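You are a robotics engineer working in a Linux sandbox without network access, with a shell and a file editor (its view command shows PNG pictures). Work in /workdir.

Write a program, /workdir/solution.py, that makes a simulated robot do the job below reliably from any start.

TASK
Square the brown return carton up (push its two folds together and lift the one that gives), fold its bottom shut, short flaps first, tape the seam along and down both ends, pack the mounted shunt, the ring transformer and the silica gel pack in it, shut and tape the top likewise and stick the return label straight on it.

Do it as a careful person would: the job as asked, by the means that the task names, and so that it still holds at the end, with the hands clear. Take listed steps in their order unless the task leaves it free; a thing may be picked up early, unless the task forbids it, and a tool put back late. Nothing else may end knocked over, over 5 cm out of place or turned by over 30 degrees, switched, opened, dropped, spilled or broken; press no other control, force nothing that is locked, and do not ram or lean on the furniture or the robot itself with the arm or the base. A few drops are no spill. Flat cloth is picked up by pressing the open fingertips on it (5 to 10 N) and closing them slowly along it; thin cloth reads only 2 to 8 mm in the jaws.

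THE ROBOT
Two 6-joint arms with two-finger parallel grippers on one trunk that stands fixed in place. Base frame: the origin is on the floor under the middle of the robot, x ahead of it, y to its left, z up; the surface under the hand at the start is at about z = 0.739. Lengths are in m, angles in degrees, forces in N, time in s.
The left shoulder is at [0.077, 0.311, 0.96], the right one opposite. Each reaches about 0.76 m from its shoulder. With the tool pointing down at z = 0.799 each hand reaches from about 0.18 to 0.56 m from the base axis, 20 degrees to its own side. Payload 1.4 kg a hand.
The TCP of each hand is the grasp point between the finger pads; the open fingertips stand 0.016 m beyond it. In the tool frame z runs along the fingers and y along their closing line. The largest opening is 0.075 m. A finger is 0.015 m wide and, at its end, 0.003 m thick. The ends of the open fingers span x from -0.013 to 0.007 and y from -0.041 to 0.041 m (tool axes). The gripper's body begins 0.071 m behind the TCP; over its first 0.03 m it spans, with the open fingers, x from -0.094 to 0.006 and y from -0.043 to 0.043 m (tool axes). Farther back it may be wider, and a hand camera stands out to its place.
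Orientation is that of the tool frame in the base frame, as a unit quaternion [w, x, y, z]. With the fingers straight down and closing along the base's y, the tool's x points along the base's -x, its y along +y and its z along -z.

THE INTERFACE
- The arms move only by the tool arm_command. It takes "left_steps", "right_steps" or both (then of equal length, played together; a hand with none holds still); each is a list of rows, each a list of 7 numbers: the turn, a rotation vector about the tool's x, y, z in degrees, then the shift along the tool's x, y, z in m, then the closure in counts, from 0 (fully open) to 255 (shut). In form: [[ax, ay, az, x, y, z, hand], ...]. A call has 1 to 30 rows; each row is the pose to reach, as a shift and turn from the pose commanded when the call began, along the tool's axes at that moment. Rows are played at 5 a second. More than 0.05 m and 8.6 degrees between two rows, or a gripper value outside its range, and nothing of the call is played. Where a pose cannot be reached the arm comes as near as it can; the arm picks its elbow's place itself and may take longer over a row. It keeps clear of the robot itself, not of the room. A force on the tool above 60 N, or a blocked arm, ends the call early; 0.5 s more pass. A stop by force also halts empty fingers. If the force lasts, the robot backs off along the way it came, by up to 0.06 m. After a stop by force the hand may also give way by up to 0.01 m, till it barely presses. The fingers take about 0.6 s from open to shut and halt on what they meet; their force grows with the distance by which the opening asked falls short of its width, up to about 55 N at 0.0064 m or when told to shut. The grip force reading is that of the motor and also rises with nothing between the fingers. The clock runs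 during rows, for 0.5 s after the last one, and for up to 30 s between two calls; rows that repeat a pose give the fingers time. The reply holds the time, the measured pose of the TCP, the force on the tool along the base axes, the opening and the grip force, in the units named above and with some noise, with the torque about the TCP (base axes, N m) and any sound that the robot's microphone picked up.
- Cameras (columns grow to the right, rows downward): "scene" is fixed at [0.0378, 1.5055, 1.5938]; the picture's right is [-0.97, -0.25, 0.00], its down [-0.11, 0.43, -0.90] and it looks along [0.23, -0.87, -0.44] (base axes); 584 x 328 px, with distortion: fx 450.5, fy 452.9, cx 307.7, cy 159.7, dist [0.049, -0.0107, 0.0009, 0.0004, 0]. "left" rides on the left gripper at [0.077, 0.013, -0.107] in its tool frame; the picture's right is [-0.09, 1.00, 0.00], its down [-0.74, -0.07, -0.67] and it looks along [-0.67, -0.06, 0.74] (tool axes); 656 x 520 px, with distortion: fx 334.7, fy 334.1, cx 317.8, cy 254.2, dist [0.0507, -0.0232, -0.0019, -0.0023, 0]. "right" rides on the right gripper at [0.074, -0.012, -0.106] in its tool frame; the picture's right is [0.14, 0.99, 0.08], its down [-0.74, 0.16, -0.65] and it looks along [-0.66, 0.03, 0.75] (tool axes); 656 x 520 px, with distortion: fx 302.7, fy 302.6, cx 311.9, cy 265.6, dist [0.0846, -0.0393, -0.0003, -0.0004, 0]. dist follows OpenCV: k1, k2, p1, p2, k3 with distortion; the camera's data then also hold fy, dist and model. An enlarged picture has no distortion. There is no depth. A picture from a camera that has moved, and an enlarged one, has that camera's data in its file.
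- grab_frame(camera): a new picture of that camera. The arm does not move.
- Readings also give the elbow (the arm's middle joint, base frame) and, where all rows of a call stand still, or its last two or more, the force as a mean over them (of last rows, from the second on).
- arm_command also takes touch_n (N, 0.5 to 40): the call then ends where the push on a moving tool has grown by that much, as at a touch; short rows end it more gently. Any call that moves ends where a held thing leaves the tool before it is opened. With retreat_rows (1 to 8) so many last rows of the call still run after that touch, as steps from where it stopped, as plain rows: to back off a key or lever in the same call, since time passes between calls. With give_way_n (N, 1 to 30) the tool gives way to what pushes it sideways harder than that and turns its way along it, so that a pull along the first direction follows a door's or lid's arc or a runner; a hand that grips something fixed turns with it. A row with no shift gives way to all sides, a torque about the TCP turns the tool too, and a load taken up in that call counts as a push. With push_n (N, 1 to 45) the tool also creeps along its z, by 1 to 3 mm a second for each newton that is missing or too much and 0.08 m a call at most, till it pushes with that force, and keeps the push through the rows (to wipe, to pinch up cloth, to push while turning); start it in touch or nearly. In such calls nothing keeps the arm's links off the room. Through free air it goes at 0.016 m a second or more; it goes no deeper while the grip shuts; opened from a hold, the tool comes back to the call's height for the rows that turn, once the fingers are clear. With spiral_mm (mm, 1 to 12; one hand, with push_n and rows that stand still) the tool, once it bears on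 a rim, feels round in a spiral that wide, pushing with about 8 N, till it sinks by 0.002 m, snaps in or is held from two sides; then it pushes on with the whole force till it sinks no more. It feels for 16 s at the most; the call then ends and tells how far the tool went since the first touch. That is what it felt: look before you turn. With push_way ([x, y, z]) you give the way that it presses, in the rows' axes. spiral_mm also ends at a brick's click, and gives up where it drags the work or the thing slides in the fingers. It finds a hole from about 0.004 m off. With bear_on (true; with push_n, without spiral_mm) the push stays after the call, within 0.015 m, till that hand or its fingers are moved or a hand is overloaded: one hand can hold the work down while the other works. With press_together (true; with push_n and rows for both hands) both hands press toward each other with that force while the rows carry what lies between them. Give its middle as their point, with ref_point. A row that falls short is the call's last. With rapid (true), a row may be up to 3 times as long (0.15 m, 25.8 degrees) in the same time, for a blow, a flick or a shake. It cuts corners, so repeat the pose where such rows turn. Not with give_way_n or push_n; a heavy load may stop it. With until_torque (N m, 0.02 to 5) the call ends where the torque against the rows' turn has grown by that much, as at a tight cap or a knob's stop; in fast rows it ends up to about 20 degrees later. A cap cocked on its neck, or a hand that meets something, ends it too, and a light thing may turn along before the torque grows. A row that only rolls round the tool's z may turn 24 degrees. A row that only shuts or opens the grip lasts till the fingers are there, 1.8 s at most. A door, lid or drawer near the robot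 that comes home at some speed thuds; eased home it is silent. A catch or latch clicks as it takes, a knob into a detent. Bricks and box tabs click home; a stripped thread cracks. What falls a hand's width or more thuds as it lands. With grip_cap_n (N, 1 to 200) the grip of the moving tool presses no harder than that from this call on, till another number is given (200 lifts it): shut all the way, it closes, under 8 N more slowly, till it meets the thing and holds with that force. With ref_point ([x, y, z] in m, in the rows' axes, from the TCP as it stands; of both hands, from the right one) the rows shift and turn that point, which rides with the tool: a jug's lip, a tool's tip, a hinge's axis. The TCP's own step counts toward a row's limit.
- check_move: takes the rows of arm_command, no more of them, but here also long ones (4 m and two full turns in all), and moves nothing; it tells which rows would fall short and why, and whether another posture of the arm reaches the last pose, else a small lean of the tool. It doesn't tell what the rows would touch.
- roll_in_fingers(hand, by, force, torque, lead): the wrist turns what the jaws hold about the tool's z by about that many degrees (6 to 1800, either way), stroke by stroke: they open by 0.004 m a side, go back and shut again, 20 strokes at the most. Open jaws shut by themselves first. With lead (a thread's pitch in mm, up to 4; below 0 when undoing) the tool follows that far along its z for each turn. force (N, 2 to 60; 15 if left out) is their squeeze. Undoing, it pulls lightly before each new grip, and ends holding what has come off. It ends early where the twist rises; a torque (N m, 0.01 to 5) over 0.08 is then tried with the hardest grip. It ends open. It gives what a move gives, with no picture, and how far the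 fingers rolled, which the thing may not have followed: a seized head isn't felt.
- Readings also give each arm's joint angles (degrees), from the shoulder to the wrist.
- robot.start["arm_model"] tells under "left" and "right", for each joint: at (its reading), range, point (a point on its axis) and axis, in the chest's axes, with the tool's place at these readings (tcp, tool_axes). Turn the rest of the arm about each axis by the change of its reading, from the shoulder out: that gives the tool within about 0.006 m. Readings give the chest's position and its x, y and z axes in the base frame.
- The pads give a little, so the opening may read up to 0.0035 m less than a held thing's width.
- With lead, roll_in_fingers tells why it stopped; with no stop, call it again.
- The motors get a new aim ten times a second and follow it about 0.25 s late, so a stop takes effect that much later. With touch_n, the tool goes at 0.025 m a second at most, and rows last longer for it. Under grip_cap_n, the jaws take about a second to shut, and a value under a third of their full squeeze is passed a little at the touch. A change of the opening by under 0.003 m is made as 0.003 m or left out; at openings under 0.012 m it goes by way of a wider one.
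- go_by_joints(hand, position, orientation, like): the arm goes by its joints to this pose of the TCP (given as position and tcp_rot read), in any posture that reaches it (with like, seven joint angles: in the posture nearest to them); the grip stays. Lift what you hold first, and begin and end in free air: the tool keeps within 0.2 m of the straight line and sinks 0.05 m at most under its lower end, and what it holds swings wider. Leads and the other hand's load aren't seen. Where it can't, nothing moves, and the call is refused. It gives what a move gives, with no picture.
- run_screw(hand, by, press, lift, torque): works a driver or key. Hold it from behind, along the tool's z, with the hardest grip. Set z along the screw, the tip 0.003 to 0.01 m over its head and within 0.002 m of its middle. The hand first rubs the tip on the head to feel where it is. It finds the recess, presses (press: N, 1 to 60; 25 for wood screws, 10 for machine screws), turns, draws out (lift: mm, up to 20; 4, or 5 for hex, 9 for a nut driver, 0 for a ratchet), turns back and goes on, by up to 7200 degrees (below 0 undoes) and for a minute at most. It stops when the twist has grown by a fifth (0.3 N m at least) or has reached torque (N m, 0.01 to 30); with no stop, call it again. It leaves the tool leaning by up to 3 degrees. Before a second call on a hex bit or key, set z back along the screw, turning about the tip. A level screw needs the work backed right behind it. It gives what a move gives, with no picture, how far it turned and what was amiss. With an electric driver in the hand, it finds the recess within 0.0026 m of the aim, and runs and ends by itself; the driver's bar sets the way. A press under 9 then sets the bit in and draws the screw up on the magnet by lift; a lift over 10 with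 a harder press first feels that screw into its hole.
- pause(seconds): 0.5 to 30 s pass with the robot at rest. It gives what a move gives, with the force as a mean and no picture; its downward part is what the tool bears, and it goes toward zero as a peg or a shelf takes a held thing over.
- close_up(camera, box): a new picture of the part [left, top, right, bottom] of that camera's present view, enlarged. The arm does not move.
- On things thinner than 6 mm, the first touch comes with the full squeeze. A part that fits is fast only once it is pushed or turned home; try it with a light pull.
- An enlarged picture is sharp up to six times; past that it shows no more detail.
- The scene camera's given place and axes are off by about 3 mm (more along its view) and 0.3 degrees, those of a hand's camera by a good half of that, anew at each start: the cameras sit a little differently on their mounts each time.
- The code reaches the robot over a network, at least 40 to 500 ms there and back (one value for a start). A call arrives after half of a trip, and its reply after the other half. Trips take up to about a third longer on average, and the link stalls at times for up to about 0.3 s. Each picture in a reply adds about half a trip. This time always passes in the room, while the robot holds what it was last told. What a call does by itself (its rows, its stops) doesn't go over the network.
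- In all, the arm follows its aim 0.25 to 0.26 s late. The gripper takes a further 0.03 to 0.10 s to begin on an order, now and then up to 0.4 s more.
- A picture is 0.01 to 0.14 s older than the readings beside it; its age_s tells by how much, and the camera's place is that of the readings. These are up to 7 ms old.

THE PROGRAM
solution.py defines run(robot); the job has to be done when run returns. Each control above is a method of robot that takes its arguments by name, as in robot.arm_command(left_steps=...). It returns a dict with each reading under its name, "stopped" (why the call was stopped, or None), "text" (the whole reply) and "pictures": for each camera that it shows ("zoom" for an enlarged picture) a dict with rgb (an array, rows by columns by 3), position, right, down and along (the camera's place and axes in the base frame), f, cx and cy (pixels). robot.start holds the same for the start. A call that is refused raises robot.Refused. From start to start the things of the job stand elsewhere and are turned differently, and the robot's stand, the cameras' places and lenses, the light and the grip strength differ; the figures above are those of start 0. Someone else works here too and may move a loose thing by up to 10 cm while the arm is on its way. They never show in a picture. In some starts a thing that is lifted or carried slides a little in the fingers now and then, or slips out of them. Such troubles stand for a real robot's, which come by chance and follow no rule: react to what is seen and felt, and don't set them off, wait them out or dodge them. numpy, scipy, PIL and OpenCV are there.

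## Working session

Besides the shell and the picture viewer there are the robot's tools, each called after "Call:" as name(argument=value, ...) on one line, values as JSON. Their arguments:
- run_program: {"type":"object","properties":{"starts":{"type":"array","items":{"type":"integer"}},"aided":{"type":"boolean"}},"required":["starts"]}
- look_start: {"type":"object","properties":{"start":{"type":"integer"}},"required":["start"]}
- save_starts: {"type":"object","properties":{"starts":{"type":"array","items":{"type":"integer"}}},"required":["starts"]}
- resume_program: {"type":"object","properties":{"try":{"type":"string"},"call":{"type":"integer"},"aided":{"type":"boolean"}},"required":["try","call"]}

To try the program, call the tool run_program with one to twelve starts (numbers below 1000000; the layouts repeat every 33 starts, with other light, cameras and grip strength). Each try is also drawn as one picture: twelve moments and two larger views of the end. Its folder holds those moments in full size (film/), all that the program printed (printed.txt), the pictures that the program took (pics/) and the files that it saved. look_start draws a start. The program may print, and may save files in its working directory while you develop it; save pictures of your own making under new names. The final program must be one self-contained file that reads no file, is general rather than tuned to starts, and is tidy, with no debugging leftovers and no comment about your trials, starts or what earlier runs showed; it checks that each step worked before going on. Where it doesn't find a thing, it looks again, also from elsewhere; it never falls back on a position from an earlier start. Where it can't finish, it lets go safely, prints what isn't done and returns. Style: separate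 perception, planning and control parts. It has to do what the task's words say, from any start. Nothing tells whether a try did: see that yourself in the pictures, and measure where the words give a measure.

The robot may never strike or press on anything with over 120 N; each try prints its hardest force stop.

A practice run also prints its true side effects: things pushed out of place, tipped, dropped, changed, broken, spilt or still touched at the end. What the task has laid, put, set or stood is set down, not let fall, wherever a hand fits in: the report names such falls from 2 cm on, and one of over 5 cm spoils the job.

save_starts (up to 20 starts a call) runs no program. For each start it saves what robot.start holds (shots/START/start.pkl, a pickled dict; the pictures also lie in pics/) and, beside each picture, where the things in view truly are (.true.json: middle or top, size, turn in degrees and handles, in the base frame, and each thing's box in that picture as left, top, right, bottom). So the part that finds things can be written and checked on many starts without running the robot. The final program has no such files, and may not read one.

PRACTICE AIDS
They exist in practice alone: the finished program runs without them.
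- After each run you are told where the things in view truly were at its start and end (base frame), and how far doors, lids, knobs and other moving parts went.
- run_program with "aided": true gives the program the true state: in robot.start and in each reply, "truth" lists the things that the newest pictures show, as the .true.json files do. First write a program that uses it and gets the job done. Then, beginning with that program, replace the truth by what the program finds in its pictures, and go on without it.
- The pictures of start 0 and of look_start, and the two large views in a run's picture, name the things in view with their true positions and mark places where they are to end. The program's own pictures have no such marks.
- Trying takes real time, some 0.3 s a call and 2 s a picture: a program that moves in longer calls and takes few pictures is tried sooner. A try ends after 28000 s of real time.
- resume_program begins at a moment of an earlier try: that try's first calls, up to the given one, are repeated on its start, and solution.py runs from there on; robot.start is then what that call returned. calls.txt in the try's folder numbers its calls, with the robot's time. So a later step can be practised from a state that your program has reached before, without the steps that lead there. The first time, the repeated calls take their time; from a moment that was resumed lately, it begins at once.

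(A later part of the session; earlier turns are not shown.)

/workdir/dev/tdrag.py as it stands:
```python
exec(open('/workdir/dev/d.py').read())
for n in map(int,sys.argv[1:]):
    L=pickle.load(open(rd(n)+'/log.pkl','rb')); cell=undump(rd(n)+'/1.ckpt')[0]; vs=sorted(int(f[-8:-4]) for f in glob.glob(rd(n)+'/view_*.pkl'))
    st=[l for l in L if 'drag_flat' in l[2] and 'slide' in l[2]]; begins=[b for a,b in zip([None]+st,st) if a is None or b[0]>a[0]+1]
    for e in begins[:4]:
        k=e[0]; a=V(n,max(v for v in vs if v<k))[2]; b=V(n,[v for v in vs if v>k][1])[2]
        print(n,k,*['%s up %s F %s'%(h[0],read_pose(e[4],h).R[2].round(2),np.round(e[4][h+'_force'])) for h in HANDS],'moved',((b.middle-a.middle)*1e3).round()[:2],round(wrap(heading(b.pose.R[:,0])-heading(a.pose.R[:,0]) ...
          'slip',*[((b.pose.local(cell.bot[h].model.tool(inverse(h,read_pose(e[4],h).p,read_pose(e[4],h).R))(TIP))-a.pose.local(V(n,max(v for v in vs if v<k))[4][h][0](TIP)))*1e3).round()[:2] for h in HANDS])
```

```bash
cd /workdir && sed -n 1,292p src/f_plans.py
```

```text
# ======================================================================== planning: the moves of the job

DOWN = frame(-Z, x=-X)
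ACROSS, ASLANT, PACKING = -90.0, -28.0, -126.0
SHIFTS = {ACROSS: np.zeros(3), ASLANT: np.array([0.03, -0.04, 0]), PACKING: np.array([-0.005, 0.03, 0])}
LABEL_LANE = Boxes.between([-.06, -.2, -.075], [.06, 0, 0])


def tips(points, R, sink=0.003):
    """Tool poses whose fingertips reach a little beyond these points."""
    return Pose(points, R) * Pose(sink * Z - TIP)


def best_of(plans, what):
    """Of several (options, ...) the one with the best way."""
    plan = max(plans, key=lambda p: p[0].score[0])
    if plan[0].margins[0, 0] < -3:
        raise Failure('no arm can ' + what)
    return plan


def best_pair(options, enough=0.03):
    """For each hand the rank of the way that goes best with the other hand's."""
    _, right, left = options['right'].beside(options['left'], enough)
    return {'left': left, 'right': right}


class Grips:
    """The tool poses with which a thing can be taken. Askew jaws turn it as they close, to the pose `held`.

    The first `square` grips are not askew; the others repeat these in the same order."""

    def __init__(self, thing):
        build = thing.build
        self.askew, lean, side, turn, shift = grid((0, -15, 15, -30, 30), range(-45, 31, 5), (0, 180), build.turns, build.shifts)
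        spot = build.spot * thing.scale + vectors(shift, 0, 0.007 * np.abs(sind(lean)))
        self.held, self.taken = (tips(spot, rot(Z, side + turn + a) @ rot(Y, -lean) @ frame(-Z, x=X), 0) for a in (0, self.askew))
        self.opening, self.square = min(thing.width() + 0.035, FULL_OPENING), (self.askew == 0).sum()
        self.cost = np.abs(self.askew) / 20 + np.abs(lean) / 100 + np.abs(turn - turn.mean()) / 100 + 10 * np.abs(shift)
        self.possible = thing.width() / cosd(self.askew) + 0.03 * np.abs(sind(self.askew)) < self.opening - 0.008
        self.possible &= (self.askew == 0) | (len(build.turns) == 1)
        for poses, opening in ((self.taken, self.opening), (self.held, thing.width())):
            balls = gripper_balls(opening)
            self.possible &= (build.boxes[1:].distance(poses[:, None](balls[:, :3]) / thing.scale) - balls[:, 3]).min(1) > -0.003


def reach_options(cell, thing, poses, opening, cost=0.0):
    """Ways straight down to tool poses at the table."""
    return Options(cell.bot[thing.hand], Pose.row([poses + 0.07 * Z, poses]), cell.room(thing.name, 'table'),
                   cell.table_box(), cost, opening, bare=0.03, keep=60, least=3)


def grip_scores(cell, thing, grips):
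    """How good each grip is where the thing lies now."""
    scores = reach_options(cell, thing, thing.pose * grips.taken, grips.opening, grips.cost).scores
    return np.where(grips.possible & (scores + grips.cost > 2), scores, -np.inf)


def upright_scores(grips):
    return np.where(grips.possible & (grips.askew == 0) & (grips.held.R[:, 2, 2] < -0.9), 5 - grips.cost, -np.inf)


def work_zone(cell):
    """The room that the carton needs while it is stood up, turned and tipped."""
    return sum((Boxes(cell.spot + 0.02 * X, rot(Z, yaw), [.17, .075, .3]) for yaw in (0, 45, 90, 135)),
               Boxes(cell.spot + SHIFTS[ASLANT], rot(Z, ASLANT), [.19, .1, .3]))


def plan_parking(cell, thing, grips, now, wanted, zone):
    """A grip for now and a free place outside a zone from where one of the wanted grips can follow."""
    arm, balls = cell.bot[thing.hand], thing.balls()
    x, y, yaw = grid(np.arange(0.06, 0.46, 0.025), np.arange(-0.55, 0.54, 0.025), range(0, 360, 15))
    places = cell.desk * Pose(vectors(x, y, LOOKS[thing.name].level), rot(Z, yaw))
    places = places[norm((places.p - arm_base(thing.hand))[:, :2]) < 0.62]
    centres = places[:, None](balls[:, :3])
    gap, spare = ((boxes.distance(centres) - balls[:, 3]).min(1) for boxes in (
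        cell.room(thing.name, 'table') + zone, work_zone(cell) + LABEL_LANE.at(cell.things[LABEL].pose)))
    places, spare, gap = (a[gap > 0.008] for a in (places, spare, gap))
    if not len(gap) or not np.isfinite(wanted.max()):
        raise Failure('there is no free place for the ' + thing.name)

    def best_grips(scores):
        some = np.flatnonzero(np.isfinite(scores))
        some = some[np.argsort(-scores[some])]
        some = some[np.sort(np.unique(some % grips.square, return_index=True)[1])[:40]]
        margin = joint_margin(arm.model.joints(places[:, None] * grips.held[some] + 0.03 * Z))
        total = scores[some] + 2 * merit(margin, 25)
        return some[total.argmax(1)], total.max(1)

    (first, a), (second, b) = best_grips(now), best_grips(wanted)
    score = a + b + merit(gap, 0.04) + 2 * ramp(spare, -0.02, 0.01) - 2 * norm(places.p - thing.pose.p)
    few = np.argsort(-score)[:900]
    score = score[few] + sum(reach_options(cell, thing, places[few] * grips.held[k[few]], grips.opening).scores
                             for k in (first, second))
    if not np.isfinite(score.max()):
        raise Failure('the %s cannot be set down within reach' % thing.name)
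    return first[few[score.argmax()]], places[few[score.argmax()]]


def plan_putting(cell, thing):
    """A free place for a thing that is held."""
    grips = Grips(thing)
    same = np.where(norm(grips.held.p - thing.grip.p) + norm(grips.held.R - thing.grip.R).sum(1) < 1e-6, 0, -np.inf)
    return plan_parking(cell, thing, grips, same, same, work_zone(cell))[1]


def plan_return(cell, thing, grips):
    """How well each grip can lay a thing back about where it was found, and the place for each."""
    x, y, turn = grid((0, -.02, .02), (0, -.02, .02), (0, -18, 18))
    places = Pose(thing.home.p + vectors(x, y, 0), rot(Z, turn) @ thing.home.R)
    scores = np.array([grip_scores(cell, Thing(thing.name, place), grips)
                       - 100 * in_zone(Thing(thing.name, place), cell.room(thing.name, 'table')) for place in places])
    scores = np.where((grips.askew == 0) & (scores > -50), scores - (np.hypot(x, y) / 0.02 + np.abs(turn) / 18)[:, None], -np.inf)
    if not np.isfinite(scores.max()):
        raise Failure('the place of the %s cannot be reached' % thing.name)
    return np.resize(scores.max(0)[:grips.square], len(grips.cost)), places[np.resize(scores.argmax(0)[:grips.square], len(grips.cost))]


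def plan_retreat(cell, hand):
    """A pose a little way off from where a hand is, with as much room as can be had."""
    arm = cell.bot[hand]
    poses = arm.pose + 0.05 * unit(vectors(*grid((-1, 0, 1), (-1, 0, 1), (0.01, 1, 2))) - arm.pose.R[:, 2])
    q = arm.model.joints(poses)
    return poses[np.argmax(cell.space(hand).clearance(q) + np.minimum(joint_margin(q), 0))]


def plan_slide(cell, hand, shift, force):
    """A fingertip comes down on the shut carton and slides it."""
    top = seam_of(cell.carton).p + 0.003 * Z
    veer, lean, spin = grid((-20, 0, 20), range(0, 76, 5), range(0, 360, 30))
    tip = tips(top, rot(Z, heading(top - arm_base(hand)) + veer) @ rot(Y, -lean) @ DOWN @ rot(Z, spin))
    cell.bot[hand].carry(point=TIP)
    options = Options(cell.bot[hand], Pose.row([tip + 0.04 * Z, tip, tip + shift, tip + shift + 0.04 * Z]), cell.room('carton'),
                      cost=lean / 200, forces=np.outer([0, 1, 1, 0], -force * Z))
    return best_of([(options,)], 'slide the carton')[0].ways[0]


def plan_pull(cell, thing, force):
    """The upper finger's pad, which grips better than the table, draws a far thing nearer by its top.

    The lower finger stays in front of it. Gives the way and the fingers' opening."""
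    box, balls, drop = thing.boxes(), thing.balls(), LOOKS[thing.name].top - 0.005
    veer, drift, lean, finger = grid(range(-30, 31, 10), (-30, 0, 30), range(35, 71, 5), (1, -1))
    facing = rot(Z, heading(box.C[0] - arm_base(thing.hand)) + veer)
    x, y, _ = np.moveaxis((thing.pose(balls[:, :3]) - box.C[0]) @ facing, 2, 0)
    spare = (balls[:, 3] + 0.005) ** 2 - y ** 2
    front = np.where(spare > 0, x + 0.006 - np.sqrt(np.abs(spare)), 0).min(1)
    opening, shift = drop / sind(lean), -0.1 * (facing @ rot(Z, drift))[..., 0]
    pose = Pose(box.C[0] + (box.H[0, 2] - drop) * Z + front[:, None] * facing[..., 0],
                facing @ rot(Y, -lean) @ frame(-Z, y=X) @ rot(Z, 90 - 90 * finger)) * Pose(np.outer(finger * opening / 2, Y) - TIP)
    ways = Pose.row([pose + 0.015 * Z - 0.04 * pose.R[..., 2], pose + 0.003 * Z, pose + shift, pose + 1.2 * shift + 0.04 * Z])
    free = (cell.room(thing.name, 'table') + cell.off_table()).distance(box.C[0] + np.linspace(0.5 * shift, shift, 3)).min(0)
    cell.bot[thing.hand].carry(point=TIP)
    options = Options(cell.bot[thing.hand], ways, cell.room(thing.name, 'table'), cell.table_box(),
                      lean / 30 + np.abs(drift) / 60 - 2 * merit(free, 0.08), 0.03, np.outer([0, 1, 1, 0], -force * Z), bare=0.03)
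    return best_of([(options,)], 'reach the ' + thing.name)[0].ways[0], opening[options.index[0]]


def squaring_margin(cell, carton):
    """Degrees and millimetres that the arms have to spare for squaring the carton where it lies."""
    stop, lifter = plan_squaring(carton)
    room, margins = cell.fixed + cell.things[LABEL].boxes(), []
    for hand, way, opening in (('left', [stop, stop + 0.04 * Z], 0),
                               ('right', [lifter + 0.04 * Z, lifter] + fold_arc(carton, lifter, (2, 20, 50, 100, 140)), FULL_OPENING)):
        model = cell.bot[hand].model
        q = model.joints(way)
        margins += [joint_margin(q).min(), 1e3 * Space(model, gripper_balls(opening), room, None).clearance(q).min() - 2]
    return min(margins)


def plan_flat_place(cell):
    """The flat carton where both hands can square it, with as little as possible in the way."""
    carton, plans = cell.carton, []
    for x, y, yaw in zip(*grid((-0.02, 0, 0.02), np.arange(0.03, 0.19, 0.03), range(-110, -69, 5))):
        target = Carton(Pose([cell.lying_spot[0] + x, y, carton.pose.p[2]], rot(Z, yaw)))
        zone = flat_zone(carton, target)
        cost = norm(target.middle - carton.middle) / 0.1 + carton.pose.angle_to(target.pose) / 40
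        cost += sum((5 if t.name == LABEL else 1) * in_zone(t, zone) for t in cell.things.values())
        rim = target.panels.corners()
        cost += 100 * max(0, 0.005 - cell.desk.local(rim)[..., 0].min()) + 100 * max(0, 0.02 - cell.fixed.distance(rim).min())
        cost += 200 * max(0, 0.018 - cell.desk.local(plan_squaring(target)[0](TIP))[0])
        plans.append((cost - 5 * merit(squaring_margin(cell, target), 12), target))
    return min(plans, key=lambda p: p[0])[1]


def flat_zone(carton, target):
    """What the flat carton sweeps on its way, and the room for the hand that lifts its fold."""
    turn = wrap(heading(target.pose.R[:, 0]) - heading(carton.pose.R[:, 0]))
    sheet = Boxes.between([-.11, -.13, -.01], [.26, .13, .1]).at(carton.pose)
    return sum((sheet.at(carton.slide(carton.middle + s * (target.middle - carton.middle), s * turn))
                for s in np.linspace(0, 1, 9)), Boxes.between([.26, -.07, -.01], [.385, .09, .1]).at(target.pose))


def in_zone(thing, zone):
    balls = thing.balls()
    return (zone.distance(thing.pose(balls[:, :3])) - balls[:, 3]).min() < 0.002


def plan_drag(cell, place, turn, force):
    """Ways for two fingertips that press on the flat carton's flaps and slide it."""
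    carton, options = cell.carton, {}
    motions = [carton.slide(carton.middle + s * (place - carton.middle), s * turn) for s in np.linspace(0, 1, 5)]
    for hand in HANDS:
        x, y, lean, way, spin = grid((0.09, 0.13), (-0.09, 0.09), (0, 15, 30), range(0, 360, 60), range(0, 360, 45))
        tip = carton.pose * tips(vectors(0.075 - SIDE[hand] * x, y, 0.01), rot(Z, way) @ rot(Y, lean) @ rot(Z, spin) @ DOWN)
        ways = Pose.row([tip + 0.04 * Z] + [m * tip for m in motions] + [motions[-1] * tip + 0.04 * Z])
        cell.bot[hand].carry(point=TIP)
        options[hand] = Options(cell.bot[hand], ways, cell.room('carton', 'table'), cost=lean / 60 - 3 * x,
                                forces=np.outer([0, 1, 1, 1, 1, 1, 0], -force * Z))
    return {hand: options[hand].ways[rank] for hand, rank in best_pair(options).items()}


def plan_squaring(carton):
    """The left fingertip on the table before the ledge of the lower flap, and the right one before the fold that gives."""
    pose = carton.pose
    stop = pose * tips([-.005, -.144, -.0005], frame(cosd(59) * Y - sind(59) * Z, x=-X), 0)
    axes = frame(-cosd(32) * X - sind(32) * Z, x=-Y)
    return stop, pose * tips([.27, -.028, .003], axes, 0) * Pose(np.sign(axes[2, 1]) * FULL_OPENING / 2 * Y)


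def fold_arc(carton, lifter, angles):
    """The finger reaches under the fold, deepest at first, and goes round with it."""
    return [lifter + carton.pose.R @ [WIDTH * (cosd(a) - 1) - 0.013 - 0.008 * ramp(a, 60, 20), 0, WIDTH * (sind(a) - sind(2))]
            for a in angles]


def plan_stand_up(cell, end, place, yaws):
    """A pinch on the uppermost flap of the lying carton that rolls this end to the top."""
    carton, panels, plans = cell.carton, cell.carton.panels, []
    flap = 4 + 4 * end + panels.C[4 + 4 * end:8 + 4 * end, 2].argmax()
    inward = carton.pose.R[:, 1] * (1 - 2 * end)
    start = Pose(carton.middle, frame(Z, x=inward))
    local, shares = panels.at(start.inverse()), np.linspace(0, 1, 8)
    spin, dip, slant, along = grid((0, 180), (0, 10, 20), range(-60, 61, 15), (-.05, -.03, 0, .03, .05))
    pinches = [Pose(local.C[flap] + vectors(-.018, along, 0),
                    rot(Z, slant) @ rot(Y, dip * max(0, 1 - 3 * s)) @ frame(X, y=Z) @ rot(Z, spin)) for s in shares]
    for hand, yaw in itertools.product(HANDS, yaws):
        turn = wrap(yaw - heading(inward) - 90 * (flap % 2 == 0), 180)
        way = [carton.slide(start.p + s * (place - start.p), turn * s * s) * start * Pose(R=rot(Y, 90 * s)) for s in shares]
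        way = [w + (cell.table + 0.015 * (0 < s < 1) - local.at(w).corners()[..., 2].min()) * Z for w, s in zip(way, shares)]
        tool = [w * pinch for w, pinch in zip(way, pinches)]
        cost = dip / 60 + np.abs(slant) / 240 + 8 * np.abs(along) + abs(yaw - yaws[0]) / 100
        options = Options(cell.bot[hand], Pose.row([tool[0] - 0.045 * inward] + tool + [tool[-1] + 0.045 * Z]),
                          cell.room('carton'), [local[np.arange(12) != flap].at(w) for w in way[:1] + way + way[-1:]], cost, 0.04, bare=0)
        plans.append((options, hand, way[-1] * start.inverse()))
    options, hand, motion = best_of(plans, 'stand the carton up')
    return {hand: options.ways[0]}, carton.moved(motion)


def flap_pinches(carton, side, alongs):
    """Tool poses that pinch a standing flap from above, their lean and place along it, and the other panels."""
    flap = 4 + 4 * carton.upper_end + side
    up = carton.panels.R[flap, :, 1] * (2 * carton.upper_end - 1)
    right = np.cross(Z, carton.outward(side))
    spin, lean, along = grid((0, 180), range(-60, 61, 10), alongs)
    across = np.cross(up, right)
    poses = Pose(carton.panels.C[flap] + 0.018 * up + np.outer(along, right), rot(across, lean) @ frame(-up, y=across) @ rot(Z, spin))
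    return poses, lean, along, carton.panels[np.arange(12) != flap]


def plan_turn(cell, place, yaw):
    """Pinches on standing long flaps that lift the carton to a place and heading.

    The packed carton takes both hands, and they go only half the way of a wide turn."""
    carton, options = cell.carton, {}
    turn = wrap(yaw - heading(carton.pose.R[:, 0]), 180)
    shares = np.linspace(0, 0.5 if cell.packed and abs(turn) > 48 else 1, 5)
    motions = [carton.slide(carton.middle + s * (place - carton.middle), s * turn) for s in shares]
    for hand, side in itertools.product(HANDS, carton.standing_sides()):
        pinch, lean, along, others = flap_pinches(carton, side, (-.06, -.03, 0, .03, .06))
        ways = Pose.row([pinch + 0.045 * Z, pinch] + [m * pinch + 0.02 * Z for m in motions] + [motions[-1] * pinch + z * Z for z in (0, 0.045)])
        options[hand, side] = Options(cell.bot[hand], ways, cell.room('carton'), [others] * 2 + [others.at(m) for m in motions + motions[-1:] * 2],
                                      np.abs(lean) / 200 + (10 if cell.packed else 3) * np.abs(along), 0.04, bare=0)
    if cell.packed and len(options) == 4:
        pair = max(({'left': options['left', side], 'right': options['right', 2 - side]} for side in (0, 2)),
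                   key=lambda pair: pair['right'].beside(pair['left'], 0.03)[0])
        return {hand: pair[hand].ways[rank] for hand, rank in best_pair(pair).items()}, carton.moved(motions[-1])
    best, hand = best_of([(some, hand) for (hand, _), some in options.items()], 'turn the carton')
    return {hand: best.ways[0]}, carton.moved(motions[-1])


def plan_creasing(cell, side):
    """A pinch on a short flap that squares the walls and bends the flap till it stays between the long ones."""
    carton = cell.carton
    states = [carton, carton.folded([side], 12)] + [carton.sheared(92).folded([side], angle) for angle in (15, 35, 55, 29)]
    poses, leans, alongs, others = zip(*(flap_pinches(state, side, (-.035, -.02, 0, .02, .035)) for state in states))
    ways = Pose.row([poses[0] + 0.045 * Z, *poses, poses[-1] + 0.045 * (cosd(29) * Z - sind(29) * states[-1].outward(side))])
    best, hand = best_of([(Options(cell.bot[hand], ways, cell.room('carton'), [others[0], *others, others[-1]],
                                   np.abs(leans[0]) / 100 + 3 * np.abs(alongs[0]), 0.035, bare=0), hand) for hand in HANDS], 'crease the flap')
    return {hand: best.ways[0]}, states[-1].sheared(85)
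```

```bash
cd /workdir && cat src/e_planning.py; python3 dev/tdrag.py 147 152 132 139 142 144 145 146 148 149 150 151 2>&1 | cut -c1-220
```

```text
# ======================================================================== planning: clearance and ways

ROBOT_BODY = Boxes.between([-.1, -.5, .825], [.155, .5, .895]) + Boxes.between([-.2, -.07, 0], [.03, .07, 1.8])


class Space:
    """What one arm, with what it holds, has to keep clear of."""

    def __init__(self, model, tool_balls, obstacles, other_balls):
        self.model, self.tool_balls = model, tool_balls
        self.obstacles, self.other_balls = obstacles + ROBOT_BODY, other_balls

    def clearance(self, q):
        centres, radii = arm_balls(self.model, np.atleast_2d(q), self.tool_balls)
        gap = (self.obstacles.distance(centres) - radii).min(1)
        if self.other_balls is not None:
            others, other_radii = self.other_balls
            square = (centres ** 2).sum(2)[..., None] + (others ** 2).sum(1) - 2 * centres @ others.T
            gap = np.minimum(gap, (np.sqrt(np.maximum(square, 0)) - radii[:, None] - other_radii).min((1, 2)) - 0.01)
        return gap

    def find_way(self, start, goal, margin=0.025):
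        """Joint angles along a free way: straight if that is free, else by two growing trees."""
        ends = np.array([start, goal])
        end_gaps = np.minimum(self.clearance(ends) - 0.003, margin)

        def free(a, b):
            q = np.linspace(a, b, int(np.abs(b - a).max() / 2.5) + 2)
            from_ends = np.abs(q[:, None] - ends).max(2)
            return np.all(self.clearance(q) >= np.minimum((end_gaps + 0.0012 * np.maximum(from_ends - 2, 0)).min(1), margin))

        if free(start, goal):
            return [start, goal]
        rng = np.random.default_rng(0)
        low = np.maximum(ends.min(0) - [30, 50, 50, 50, 40, 40], JOINT_LOW + [3, 3, 15, 3, 12, 3])
        high = np.minimum(ends.max(0) + [30, 20, 30, 50, 40, 40], JOINT_HIGH - [3, 3, 12, 3, 12, 3])
        trees = [[[start]], [[goal]]]
        for k in range(700):
            grown, other = trees[k % 2], trees[1 - k % 2]
            target = rng.uniform(low, high)
            branch = min(grown, key=lambda b: norm(b[-1] - target))
            node = branch[-1] + (target - branch[-1]) * min(1, rng.uniform(10, 60) / norm(target - branch[-1]))
            if not free(branch[-1], node):
                continue
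            grown.append(branch + [node])
            meeting = min(other, key=lambda b: norm(b[-1] - node))
            if free(node, meeting[-1]):
                way = grown[-1] + meeting[::-1]
                return shorten(way if k % 2 == 0 else way[::-1], free, rng)
        if margin > 0.01:
            return self.find_way(start, goal, margin - 0.008)
        raise Failure('no free way for the %s arm' % self.model.hand)


def shorten(way, free, rng):
    for _ in range(30):
        if len(way) < 3:
            break
        i, j = sorted(rng.choice(len(way) - 1, 2, replace=False))
        a, b = (way[k] + rng.choice([rng.uniform(), end]) * (way[k + 1] - way[k]) for k, end in ((i, 0), (j, 1)))
        if free(a, b):
            way = way[:i + 1] + [a, b] + way[j + 1:]
            way = [q for k, q in enumerate(way) if k == 0 or norm(q - way[k - 1]) > 1e-6]
    return way


def varied_postures(postures, start, count, spares):
    """Some of these postures that differ most, in a handy order, and a few more to spare."""
    chosen, tour = [np.argmin(norm(postures - start))], [start]
    while len(chosen) < count + spares:
        chosen.append(np.argmax(norm((postures[:, None] - postures[chosen]) * [2, 1.5, 1.5, 1, 1, .6]).min(1)))
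    first = chosen[:count]
    while first:
        tour.append(postures[first.pop(np.argmin(norm(postures[first] - tour[-1])))])
    return tour[1:] + list(postures[chosen[count:]])


def ball_gaps(a, b):
    """Least distance between two sets of balls, for any leading indices."""
    square = (a[0] ** 2).sum(-1)[..., None] + (b[0] ** 2).sum(-1)[..., None, :] - 2 * a[0] @ np.swapaxes(b[0], -1, -2)
    return (np.sqrt(np.maximum(square, 0)) - a[1][:, None] - b[1]).min((-1, -2))


def merit(value, enough):
    """Up to 1 for a margin that is large enough, and far below 0 for one that is used up."""
    return np.minimum(value / enough, 1) + 3 * np.minimum(value / enough - 0.2, 0)


class Options:
    """The best of many ways (n x m poses) that one hand could take.

    The whole arm keeps clear of `room`. All of it but the last `bare` metres of the fingers keeps clear of `work`,
    which is given once or for each of the m stages. `forces` are those that the tool is to exert at the stages.
    `index`, `score` and `ways` list the best ones; `scores` rates all, with minus infinity for those that won't do."""

    def __init__(self, arm, ways, room, work=Boxes(), cost=0.0, opening=0.0, forces=np.zeros(3), bare=0.035, keep=50, least=0):
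        q = arm.model.joints(ways)
        asked = q + arm.twist(q, np.asarray(forces), arm.point) + arm.twist(q, arm.weight * Z, arm.middle)
        jump = np.abs(np.diff(q, axis=1, prepend=q[:, :1])).max(2)
        margin = np.min([joint_margin(q), joint_margin(asked), 75 - jump], (0, 2))
        score = merit(margin, 15) - cost
        best = np.argsort(-score)[:max(1, min(15 * keep, (margin > 0).sum()))]
        tool = np.vstack([gripper_balls(opening), arm.load_balls])
        centres, radii = arm_balls(arm.model, q[best], tool)
        counted = np.ones(len(radii), bool)
        counted[:len(tool)] = tool[:, 2] < TIP[2] - bare
        counted[len(tool) - len(arm.load_balls):len(tool)] = bare == 0
        stages = [work] * q.shape[1] if isinstance(work, Boxes) else work
        work_gap = np.min([(w.distance(centres[:, k, counted]) - radii[counted]).min(1) for k, w in enumerate(stages)], 0)
        room_gap = ((room + ROBOT_BODY).distance(centres) - radii).min((1, 2))
        score = score[best] + 2 * merit(room_gap, 0.025) + 2 * merit(work_gap, 0.012)
        self.scores = np.full(len(q), -np.inf)
        self.scores[best] = np.where((margin[best] > least) & (np.minimum(room_gap, work_gap) > -0.002), score, -np.inf)
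        kept = np.argsort(-score)[:keep]
        self.index, self.score, self.ways = best[kept], score[kept], ways[best[kept]]
        self.margins = np.column_stack([margin[self.index], 1e3 * room_gap[kept], 1e3 * work_gap[kept]])
        self.true = centres[kept], radii
        self.told = arm_balls(arm.model.as_read(), asked[self.index], gripper_balls(opening))

    def beside(self, other, enough):
        """The best pair of ways for both hands: its score and its rank among the options of each hand."""
        gaps = np.array([np.minimum(ball_gaps((self.true[0][k], self.true[1]), other.true),
                                    ball_gaps((self.told[0][k], self.told[1]), other.told) - 0.01).min(1)
                         for k in range(len(self.index))])
        score = self.score[:, None] + other.score + 2 * merit(gaps, enough)
        i, j = np.unravel_index(score.argmax(), score.shape)
        self.gap = gaps[i, j]
        return score[i, j], i, j



147 81 l up [ 0.05 -0.05 -1.  ] F [-3.  2.  6.] r up [ 0.05  0.02 -1.  ] F [-1.  0.  8.] moved [ 2. -1.] 1 slip [-1. -2.] [ 4. -2.]
147 98 l up [ 0.07 -0.01 -1.  ] F [-3.  1.  6.] r up [ 0.01  0.05 -1.  ] F [-4. -0.  9.] moved [ 1. -1.] 0 slip [ 1. -3.] [ 3. -2.]
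147 113 l up [ 0.07 -0.   -1.  ] F [-3.  2.  7.] r up [-0.   -0.05 -1.  ] F [-2. -1. 10.] moved [ 1. -1.] 0 slip [-0. -4.] [ 1. -0.]
147 130 l up [ 0.07 -0.   -1.  ] F [-5.  2. 10.] r up [ 0.03 -0.04 -1.  ] F [-1.  0. 12.] moved [ 1. -1.] 0 slip [-1. -2.] [ 3. -1.]
152 96 l up [-0.    0.01 -1.  ] F [-2. -0.  6.] r up [-0.03 -0.52 -0.85] F [-6. -6.  6.] moved [6. 4.] -8 slip [-20. -22.] [6. 7.]
152 113 l up [ 0.01  0.   -1.  ] F [-1. -1.  5.] r up [ 0.   -0.27 -0.96] F [1. 0. 8.] moved [0. 0.] -1 slip [-2. -0.] [-1.  1.]
152 130 l up [-0.    0.01 -1.  ] F [-3. -1.  9.] r up [ 0.   -0.27 -0.96] F [3. 1. 9.] moved [6. 1.] -3 slip [-11.  -6.] [-6.  3.]
152 147 l up [ 0.    0.01 -1.  ] F [-2. -1. 10.] r up [ 0.   -0.27 -0.96] F [ 1.  1. 10.] moved [4. 1.] -2 slip [-9. -4.] [-3.  2.]
132 86 l up [-0.01 -0.01 -1.  ] F [ 2. -3.  6.] r up [-0.04  0.03 -1.  ] F [-3. -1.  7.] moved [-7. 31.] -49 slip [147. -64.] [ 55. 131.]
139 87 l up [-0.01 -0.07 -1.  ] F [ 0. -2.  8.] r up [-0.05 -0.01 -1.  ] F [-1.  1. 10.] moved [70. -0.] -20 slip [  31. -107.] [ 18. -22.]
142 85 l up [-0.01  0.01 -1.  ] F [-2.  2.  5.] r up [-0.05  0.06 -1.  ] F [-4. -0.  9.] moved [29. -7.] 7 slip [-23. -12.] [-21. -48.]
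144 84 l up [ 0.    0.01 -1.  ] F [-3. -0.  6.] r up [-0.04 -0.02 -1.  ] F [-2. -1.  8.] moved [35. -2.] -19 slip [-28. -78.] [14. 10.]
145 103 l up [-0.08  0.01 -1.  ] F [-0.  1.  5.] r up [-0.07  0.   -1.  ] F [-1. -1.  8.] moved [ 16. -24.] 8 slip [-27.  -5.] [-30. -40.]
146 104 l up [-0.05  0.04 -1.  ] F [-2.  0.  6.] r up [ 0.02 -0.   -1.  ] F [3. 3. 8.] moved [30. -6.] -50 slip [ -44. -154.] [  2. 105.]
146 118 l up [-0.03  0.05 -1.  ] F [-1. -1.  7.] r up [-0.01 -0.01 -1.  ] F [ 2. -1.  9.] moved [10.  1.] -26 slip [ 52. -59.] [26. 54.]
151 84 l up [-0.04  0.04 -1.  ] F [-2.  1.  5.] r up [ 0.08 -0.04 -1.  ] F [-1. -2.  5.] moved [59.  5.] -6 slip [  6. -72.] [  9. -47.]
```

```bash
cd /workdir && cat dev/hooks.py | cut -c1-260; cat dev/x.py; cat runs/071_start147/ckpts.txt
```

```text
# ---- dev hooks
import pickle, io, os, time, traceback, sys
np.set_printoptions(precision=3,suppress=True,linewidth=190)
DRY=__name__=='sol'; CELL=[None]; RESUME={}; STOP_AFTER=99; LIMIT=1e9; SNAP=set(); TRIES=None; KEEP=[]
_print=print
def print(*a,**k):
    e=sys.exc_info()[1]
    if e is not None and not isinstance(e,Failure) and 'file' not in k: _print('EXC',repr(e)[:80],[(f.name,f.lineno) for f in traceback.extract_tb(e.__traceback__) if f.name!='w'][1:9])
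    if 'file' not in k and CELL[0] and str(a[0]).startswith('Trouble'): log('TROUBLE',*a)
    _print(*a,**k)
class TimeLimit(BaseException): pass
def log(*a):
    spy=CELL[0].bot.robot
    with open('log.txt','a') as f: print('%d t%.0f'%(spy.n,spy.time),*a,file=f)
class Spy:
    def __init__(s,robot):
        s.r=robot; s.start=robot.start; s.Refused=robot.Refused; s.truth={}; s.fresh={}; s.n=0; s.log=[]; s.time=0; s.said={}; s.note(robot.start)
        s.scene=robot.start.get('pictures',{}).get('scene')
    def note(s,o):
        if o.get('truth') is not None and o.get('pictures'):
            s.fresh={t['name'].replace('brown return carton ',''):dict(t,n=s.n) for t in o['truth']}; s.truth.update(s.fresh)
        s.time=o.get('time',s.time)
        if not s.n: return o
        for k in o:
            if k not in('text','pictures','truth','stopped') and not k.startswith(('left_','right_','chest','time','arm_model','taken')) and 'allow a turn' not in k and 'of its own' not in k and 'stopped in row' not in k and 'stops so far' not in k: log('NOTE'
        if o.get('stopped'): log('STOP',o['stopped'][:150])
        return o
    def __getattr__(s,k):
        f=getattr(s.r,k)
        def g(**kw):
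            if s.time>LIMIT: raise TimeLimit()
            s.n+=1; o=s.note(f(**kw)); s.log.append((s.n,k,[x.name for x in traceback.extract_stack() if x.name not in('g','w','run','attempt')][-7:],kw,{a:b for a,b in o.items() if a not in('pictures','truth')})); return o
        return g
class _P(pickle.Pickler):
    def persistent_id(s,o):
        if isinstance(o,Spy): return '@robot'
        if isinstance(o,Build): return '#'+[k for k,b in BUILDS.items() if b is o][0]
        if isinstance(o,type) and globals().get(o.__name__) is o and o.__module__==Spy.__module__: return o.__name__
def dump(o,name):
    with open(name,'wb') as f: _P(f).dump(o)
def undump(path,spy=None):
    class U(pickle.Unpickler):
        def persistent_load(s,k): return spy if k=='@robot' else BUILDS[k[1:]] if k[0]=='#' else globals()[k]
    return U(open(path,'rb')).load()
def checkpoint(cell,k):
    spy=cell.bot.robot; cell.bot.pause(0.5); dump((cell,k,spy.truth,spy.n,spy.scene),'%d.ckpt'%k)
    pickle.dump(spy.log,open('log.pkl','wb'))
    with open('ckpts.txt','a') as f: print(k,spy.n,spy.time,*cell.bot['left'].q,*cell.bot['right'].q,file=f)
PANEL_NAMES=['brown return carton','right wall','back wall','left wall']+[w+' '+e+' flap' for e in('bottom','top') for w in('front','right','back','left')]
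TRUE_NAME={GUN:'red tape gun'}
def true_carton(cell,since=0):
    spy=cell.bot.robot; F={k:t for k,t in spy.truth.items() if t['n']>=since}
    ks=[i for i,k in enumerate(PANEL_NAMES) if k in F]
    if len(ks)<3: return None
    op=[F[k]['now'] if k!='back wall' else 180-F[k]['now'] for k in PANEL_NAMES[1:4] if k in F]; op=op[0] if op else spy.truth['left wall']['now']
    fl=np.array([spy.truth.get(k,{}).get('now',0.) for k in PANEL_NAMES[4:]]); A=carton_panels(op,fl).C[ks]; B=np.array([F[PANEL_NAMES[i]]['centre'] for i in ks])
    R=Rotation.align_vectors(B-B.mean(0),A-A.mean(0))[0].as_matrix()
    return Carton(getattr(cell,'gauge',Pose())*Pose(B.mean(0)-R@A.mean(0),R),op,fl)
def true_thing(cell,name,since=0):
    T=cell.bot.robot.truth.get(TRUE_NAME.get(name,name))
    if not T or T['n']<since: return None
    P=getattr(cell,'gauge',Pose())*Pose(T['centre'],rot(Z,T['yaw']))
    return P*Pose(-.008*Y) if name==RING else P
def cs(c): return '%s yaw %.0f up %s op %.0f fl %s'%(c.middle.round(3),heading(c.pose.R[:,0]),c.upper_end,c.opening,c.flaps.round().astype(int))
def cerr(c,t): return 'no truth' if t is None else 'ERR %s r %s op %.1f fl %s'%(((c.middle-t.middle)*1e3).round().astype(int),turn_vector(c.pose.R@t.pose.R.T).round(1),c.opening-t.opening,(c.flaps-t.flaps).round().astype(int))
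def terr(cell,name,pose,since):
    t=true_thing(cell,name,since); return 'no truth' if t is None else 'ERR %s %.1f'%(((pose.p-t.p)*1e3).round()[:2],wrap(heading(pose.R[:,0])-heading(t.R[:,0]),180 if name in(SHUNT,SILICA) else 360))
def slim(v): return dict(camera=v.camera,jpg=cv2.imencode('.png',v.rgb)[1],f=v.f,c=v.c,dist=v.dist,pose=v.pose,free=cv2.imencode('.png',v.free)[1],grey=v.grey,tint=v.tint,joints=v.joints)
def fat(d):
    v=View(d['camera'],dict(rgb=cv2.imdecode(d['jpg'],1),f=d['f'][0],fy=d['f'][1],cx=d['c'][0],cy=d['c'][1],dist=d['dist']),d['pose'],d['joints']); v.free=cv2.imdecode(d['free'],0); v.balance(d['grey'],d['tint']); return v
def snap(tag,at=None,r=.25,cam='scene'):
    cell=CELL[0]; spy=cell.bot.robot
    if DRY: return
    if cam=='scene':
        c=spy.scene; v=View('scene',c,camera_pose(c)); p=cell.carton.middle+.03*Z if at is None else at; H,W=c['rgb'].shape[:2]
        u,w=v.project(p); k=min(W/2-1,(H/2-1)/.7,c['f']/v.depth(p)*r); u=np.clip(u,k,W-1-k); w=np.clip(w,k*.7,H-1-k*.7)
        o=spy.close_up(camera='scene',box=[int(a) for a in(u-k,w-k*.7,u+k,w+k*.7)])['pictures']['zoom']
    else: o=spy.grab_frame(camera=cam)['pictures'][cam]
    cv2.imwrite('snap_%04d_%s.jpg'%(spy.n,tag),o['rgb'][...,::-1]); t=true_carton(cell,spy.n); log('SNAP',tag,cs(t) if t else '')
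def spy_on(owner,name,after=None,before=None):
    f=owner[name] if isinstance(owner,dict) else getattr(owner,name)
    def w(*a,**k):
        n=CELL[0].bot.robot.n+1
        if before: before(*a,**k)
        try: r=f(*a,**k)
        except Failure as e: log('FAIL',name,e); raise
        if after: after(r,n,*a,**k)
        if name in SNAP: snap(name)
        return r
    if isinstance(owner,dict): owner[name]=w
    else: setattr(owner,name,w)
def install():
    G=globals()
    def looked(v,n,bot,cam,box=None):
        v.n=n
        if not DRY: dump((slim(v),CELL[0].carton,true_carton(CELL[0],n),{k:true_thing(CELL[0],k,n) for k in BUILDS},{h:(bot[h].pose,bot[h].opening) for h in HANDS},CELL[0].things),'view_%04d.pkl'%n)
    spy_on(Control,'look',looked)
    def gauge(r,n,cell,*a):
        cell.gauge=Pose(); t=true_carton(cell)
        if t: cell.gauge=cell.carton.pose*t.pose.inverse()
        log('CAL',len(cell.bot.calibration.sightings),cerr(cell.carton,t))
    if not DRY: spy_on(Workcell,'calibrate',gauge)
    spy_on(Workcell,'lay_out',lambda r,n,c,d,h,l:log('DESK',d.p,heading(d.R[:,0]),h,'leaflet',l.p))
    spy_on(G,'find_flat_carton',lambda r,n,*a:log('FLAT',r and cerr(Carton(r),true_carton(CELL[0]))))
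    spy_on(G,'fit_carton',lambda r,n,views,*a,**k:log('FIT',[v.n for v in views],'%.2f/%d'%(r[1].share,r[1].count),cerr(r[0],true_carton(CELL[0],views[0].n))))
    spy_on(Workcell,'see_carton',lambda r,n,c,*a,**k:log('CARTON',cs(c.carton)))
    def sighted(tag,name,s,views): log(tag,name,[v.n for v in views[-2:]],s and '%s %.0f m %.2f v %.2f s %.2f %s'%(s.pose.p[:2],heading(s.pose.R[:,0]),s.match,s.visible,s.scale,terr(CELL[0],name,s.pose,0)))
    spy_on(G,'find_thing',lambda r,n,name,views,*a:name==FLAT or sighted('FIND',{PACKED_SHUNT:SHUNT,STUCK_LABEL:LABEL}.get(name,name),r,views))
    spy_on(G,'confirm_thing',lambda r,n,t,v:sighted('GLANCE',t.name,r,[v]))
    spy_on(G,'taped_share',lambda r,n,*a:log('TAPED',r))
    spy_on(Control,'grip',lambda r,n,b,h,v,*a:v==SHUT and r>.001 and log('GRIP',h,r))
    spy_on(G,'best_of',lambda r,n,p,what:log('PLAN',what,r[0].margins[0].round(),[x for x in r[1:] if isinstance(x,str)]))
    spy_on(G,'best_pair',lambda r,n,o,*a:log('PAIR',traceback.extract_stack()[-3].name,*[o[h].margins[r[h]].round() for h in HANDS],'gap %.0f'%(1e3*o['right'].gap)))
    spy_on(G,'plan_parking',lambda r,n,c,t,*a:log('PARK',t.name,r[1].p[:2],round(heading(r[1].R[:,0]))))
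    def descent(r,n,c,h,pose,w):
        f=carton_floor(c); t=[t for t in c.things.values() if t.grip is not None][0]; P=pose*t.grip.inverse(); b=t.balls(); ce,ra=arm_balls(c.bot[h].model,c.bot[h].model.joints(r),gripper_balls(w))
        log('PACK',f.local(P.p)*1e3,'z',pose.R[:,2]@f.R,'tilt %.0f beside %.0f'%(np.degrees(np.arccos(min(1,P.R[2,2]))),1e3*min(1,(c.contents().distance(P(b[:,:3]))-b[:,3]).min())),'gaps',(1e3*(carton_walls(c).distance(ce)-ra).min(1)).round(),'m %.0f'%joint_ma
    spy_on(G,'plan_descent',descent)
    spy_on(G,'plan_flat_place',lambda r,n,c:log('FLATPLACE',c.carton.pose.p[:2],round(heading(c.carton.pose.R[:,0])),r.pose.p[:2],round(heading(r.pose.R[:,0]))))
    if not DRY: spy_on(Push,'read',lambda r,n,p,arm,d:log(' push',arm.hand,'%.0f r %.0f F %.1f'%(r[0],r[1]*1e3,norm(arm.force)),np.round(np.multiply(d,1e3))))
    def rolled(r,n,t,*a,**k): arm=t.bot['right']; log(' roll',a[:3],(t.seam.local(arm.pose(arm.point))*1e3).round(),(arm.exerted()@t.seam.R).round(1))
    if not DRY: spy_on(Taping,'roll',rolled)
    def went(r,n,b,h,*a,**k):
        if any(f.name=='height_at' for f in traceback.extract_stack()): log(' pin',(CELL[0].carton.pose.local(b[h].pose(TIP))*1e3).round(1))
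    spy_on(Control,'go',went); spy_on(G,'slide',lambda r,n,c,w,f:log(' slid',r*1e3,[(x[-2].p-x[1].p)*1e3 for x in w.values()]))
    for name in 'pick put pull drag_flat open_walls lead_by_flaps tip_over bend hold_shut steady set_down let_go press_label pinch approach'.split():
        spy_on(G,name,before=None if name in('pinch','approach') else lambda *a,name=name,**k:log('>'+name,*[x.name if isinstance(x,Thing) else x for x in a if isinstance(x,(str,Thing))]))
    for name in('up_the_wall','along_the_seam','down_the_wall','cut'): spy_on(Taping,name)
def run(robot):
    spy=Spy(robot); first=0; t0=time.time(); cell=None; loose=False
    if robot.start['time']>1:
        q=np.concatenate([inverse(h,read_pose(robot.start,h).p,read_pose(robot.start,h).R) for h in HANDS]); import glob
        c=[(norm(np.array(l.split()[3:],float)-q)+abs(float(l.split()[2])-robot.start['time'])/50,f[:-9]+l.split()[0]+'.ckpt') for f in sorted(glob.glob('/workdir/runs/*/ckpts.txt')) for l in open(f)]
        if RESUME: c=[(9,RESUME['ckpt'])]
        cell,first,truth,spy.n,spy.scene=undump(min(c)[1],spy); spy.truth={**truth,**spy.truth}; cell.bot._take(robot.start); print('RESUME',min(c)); loose=min(c)[0]>.5
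    CELL[0]=cell=cell or Workcell(spy); install(); extra(cell)
    try:
        if loose:
            for h,a in cell.bot.arms.items(): a.halt(read_pose(robot.start,h)); a.grip=closure(a.opening)
            RESUME.get('fix',lambda c:0)(cell); look_anew(cell)
        for k in range(first,min(len(STEPS),STOP_AFTER+1)):
            log('=====',k,STEPS[k][0])
            if not attempt(cell,*STEPS[k]):
                print('FAILED',k,STEPS[k][0]); attempt(cell,'let go',let_go)
                if k not in(6,7,8,12): break
            checkpoint(cell,k+1)
        else: print('DONE')
    except (Exception,TimeLimit) as e:
        print('ERROR',repr(e),[(f.name,f.lineno) for f in traceback.extract_tb(e.__traceback__) if f.name!='w'][1:9])
    print('real %.0f cpu %.0f'%(time.time()-t0,time.process_time())); pickle.dump(spy.log,open('log.pkl','wb'))
def extra(cell): pass

STOP_AFTER=2; RESUME={'ckpt':'/workdir/runs/068_start72/2.ckpt'}
1 63 173.2 24.18405339278304 41.863547495898544 68.28128527408859 67.67736738429552 108.1251214304288 -83.79292977545781 -9.706326707888648 28.364236103826595 72.27895463548003 79.3986756934977 101.06387630830132 -108.74947305237787
```

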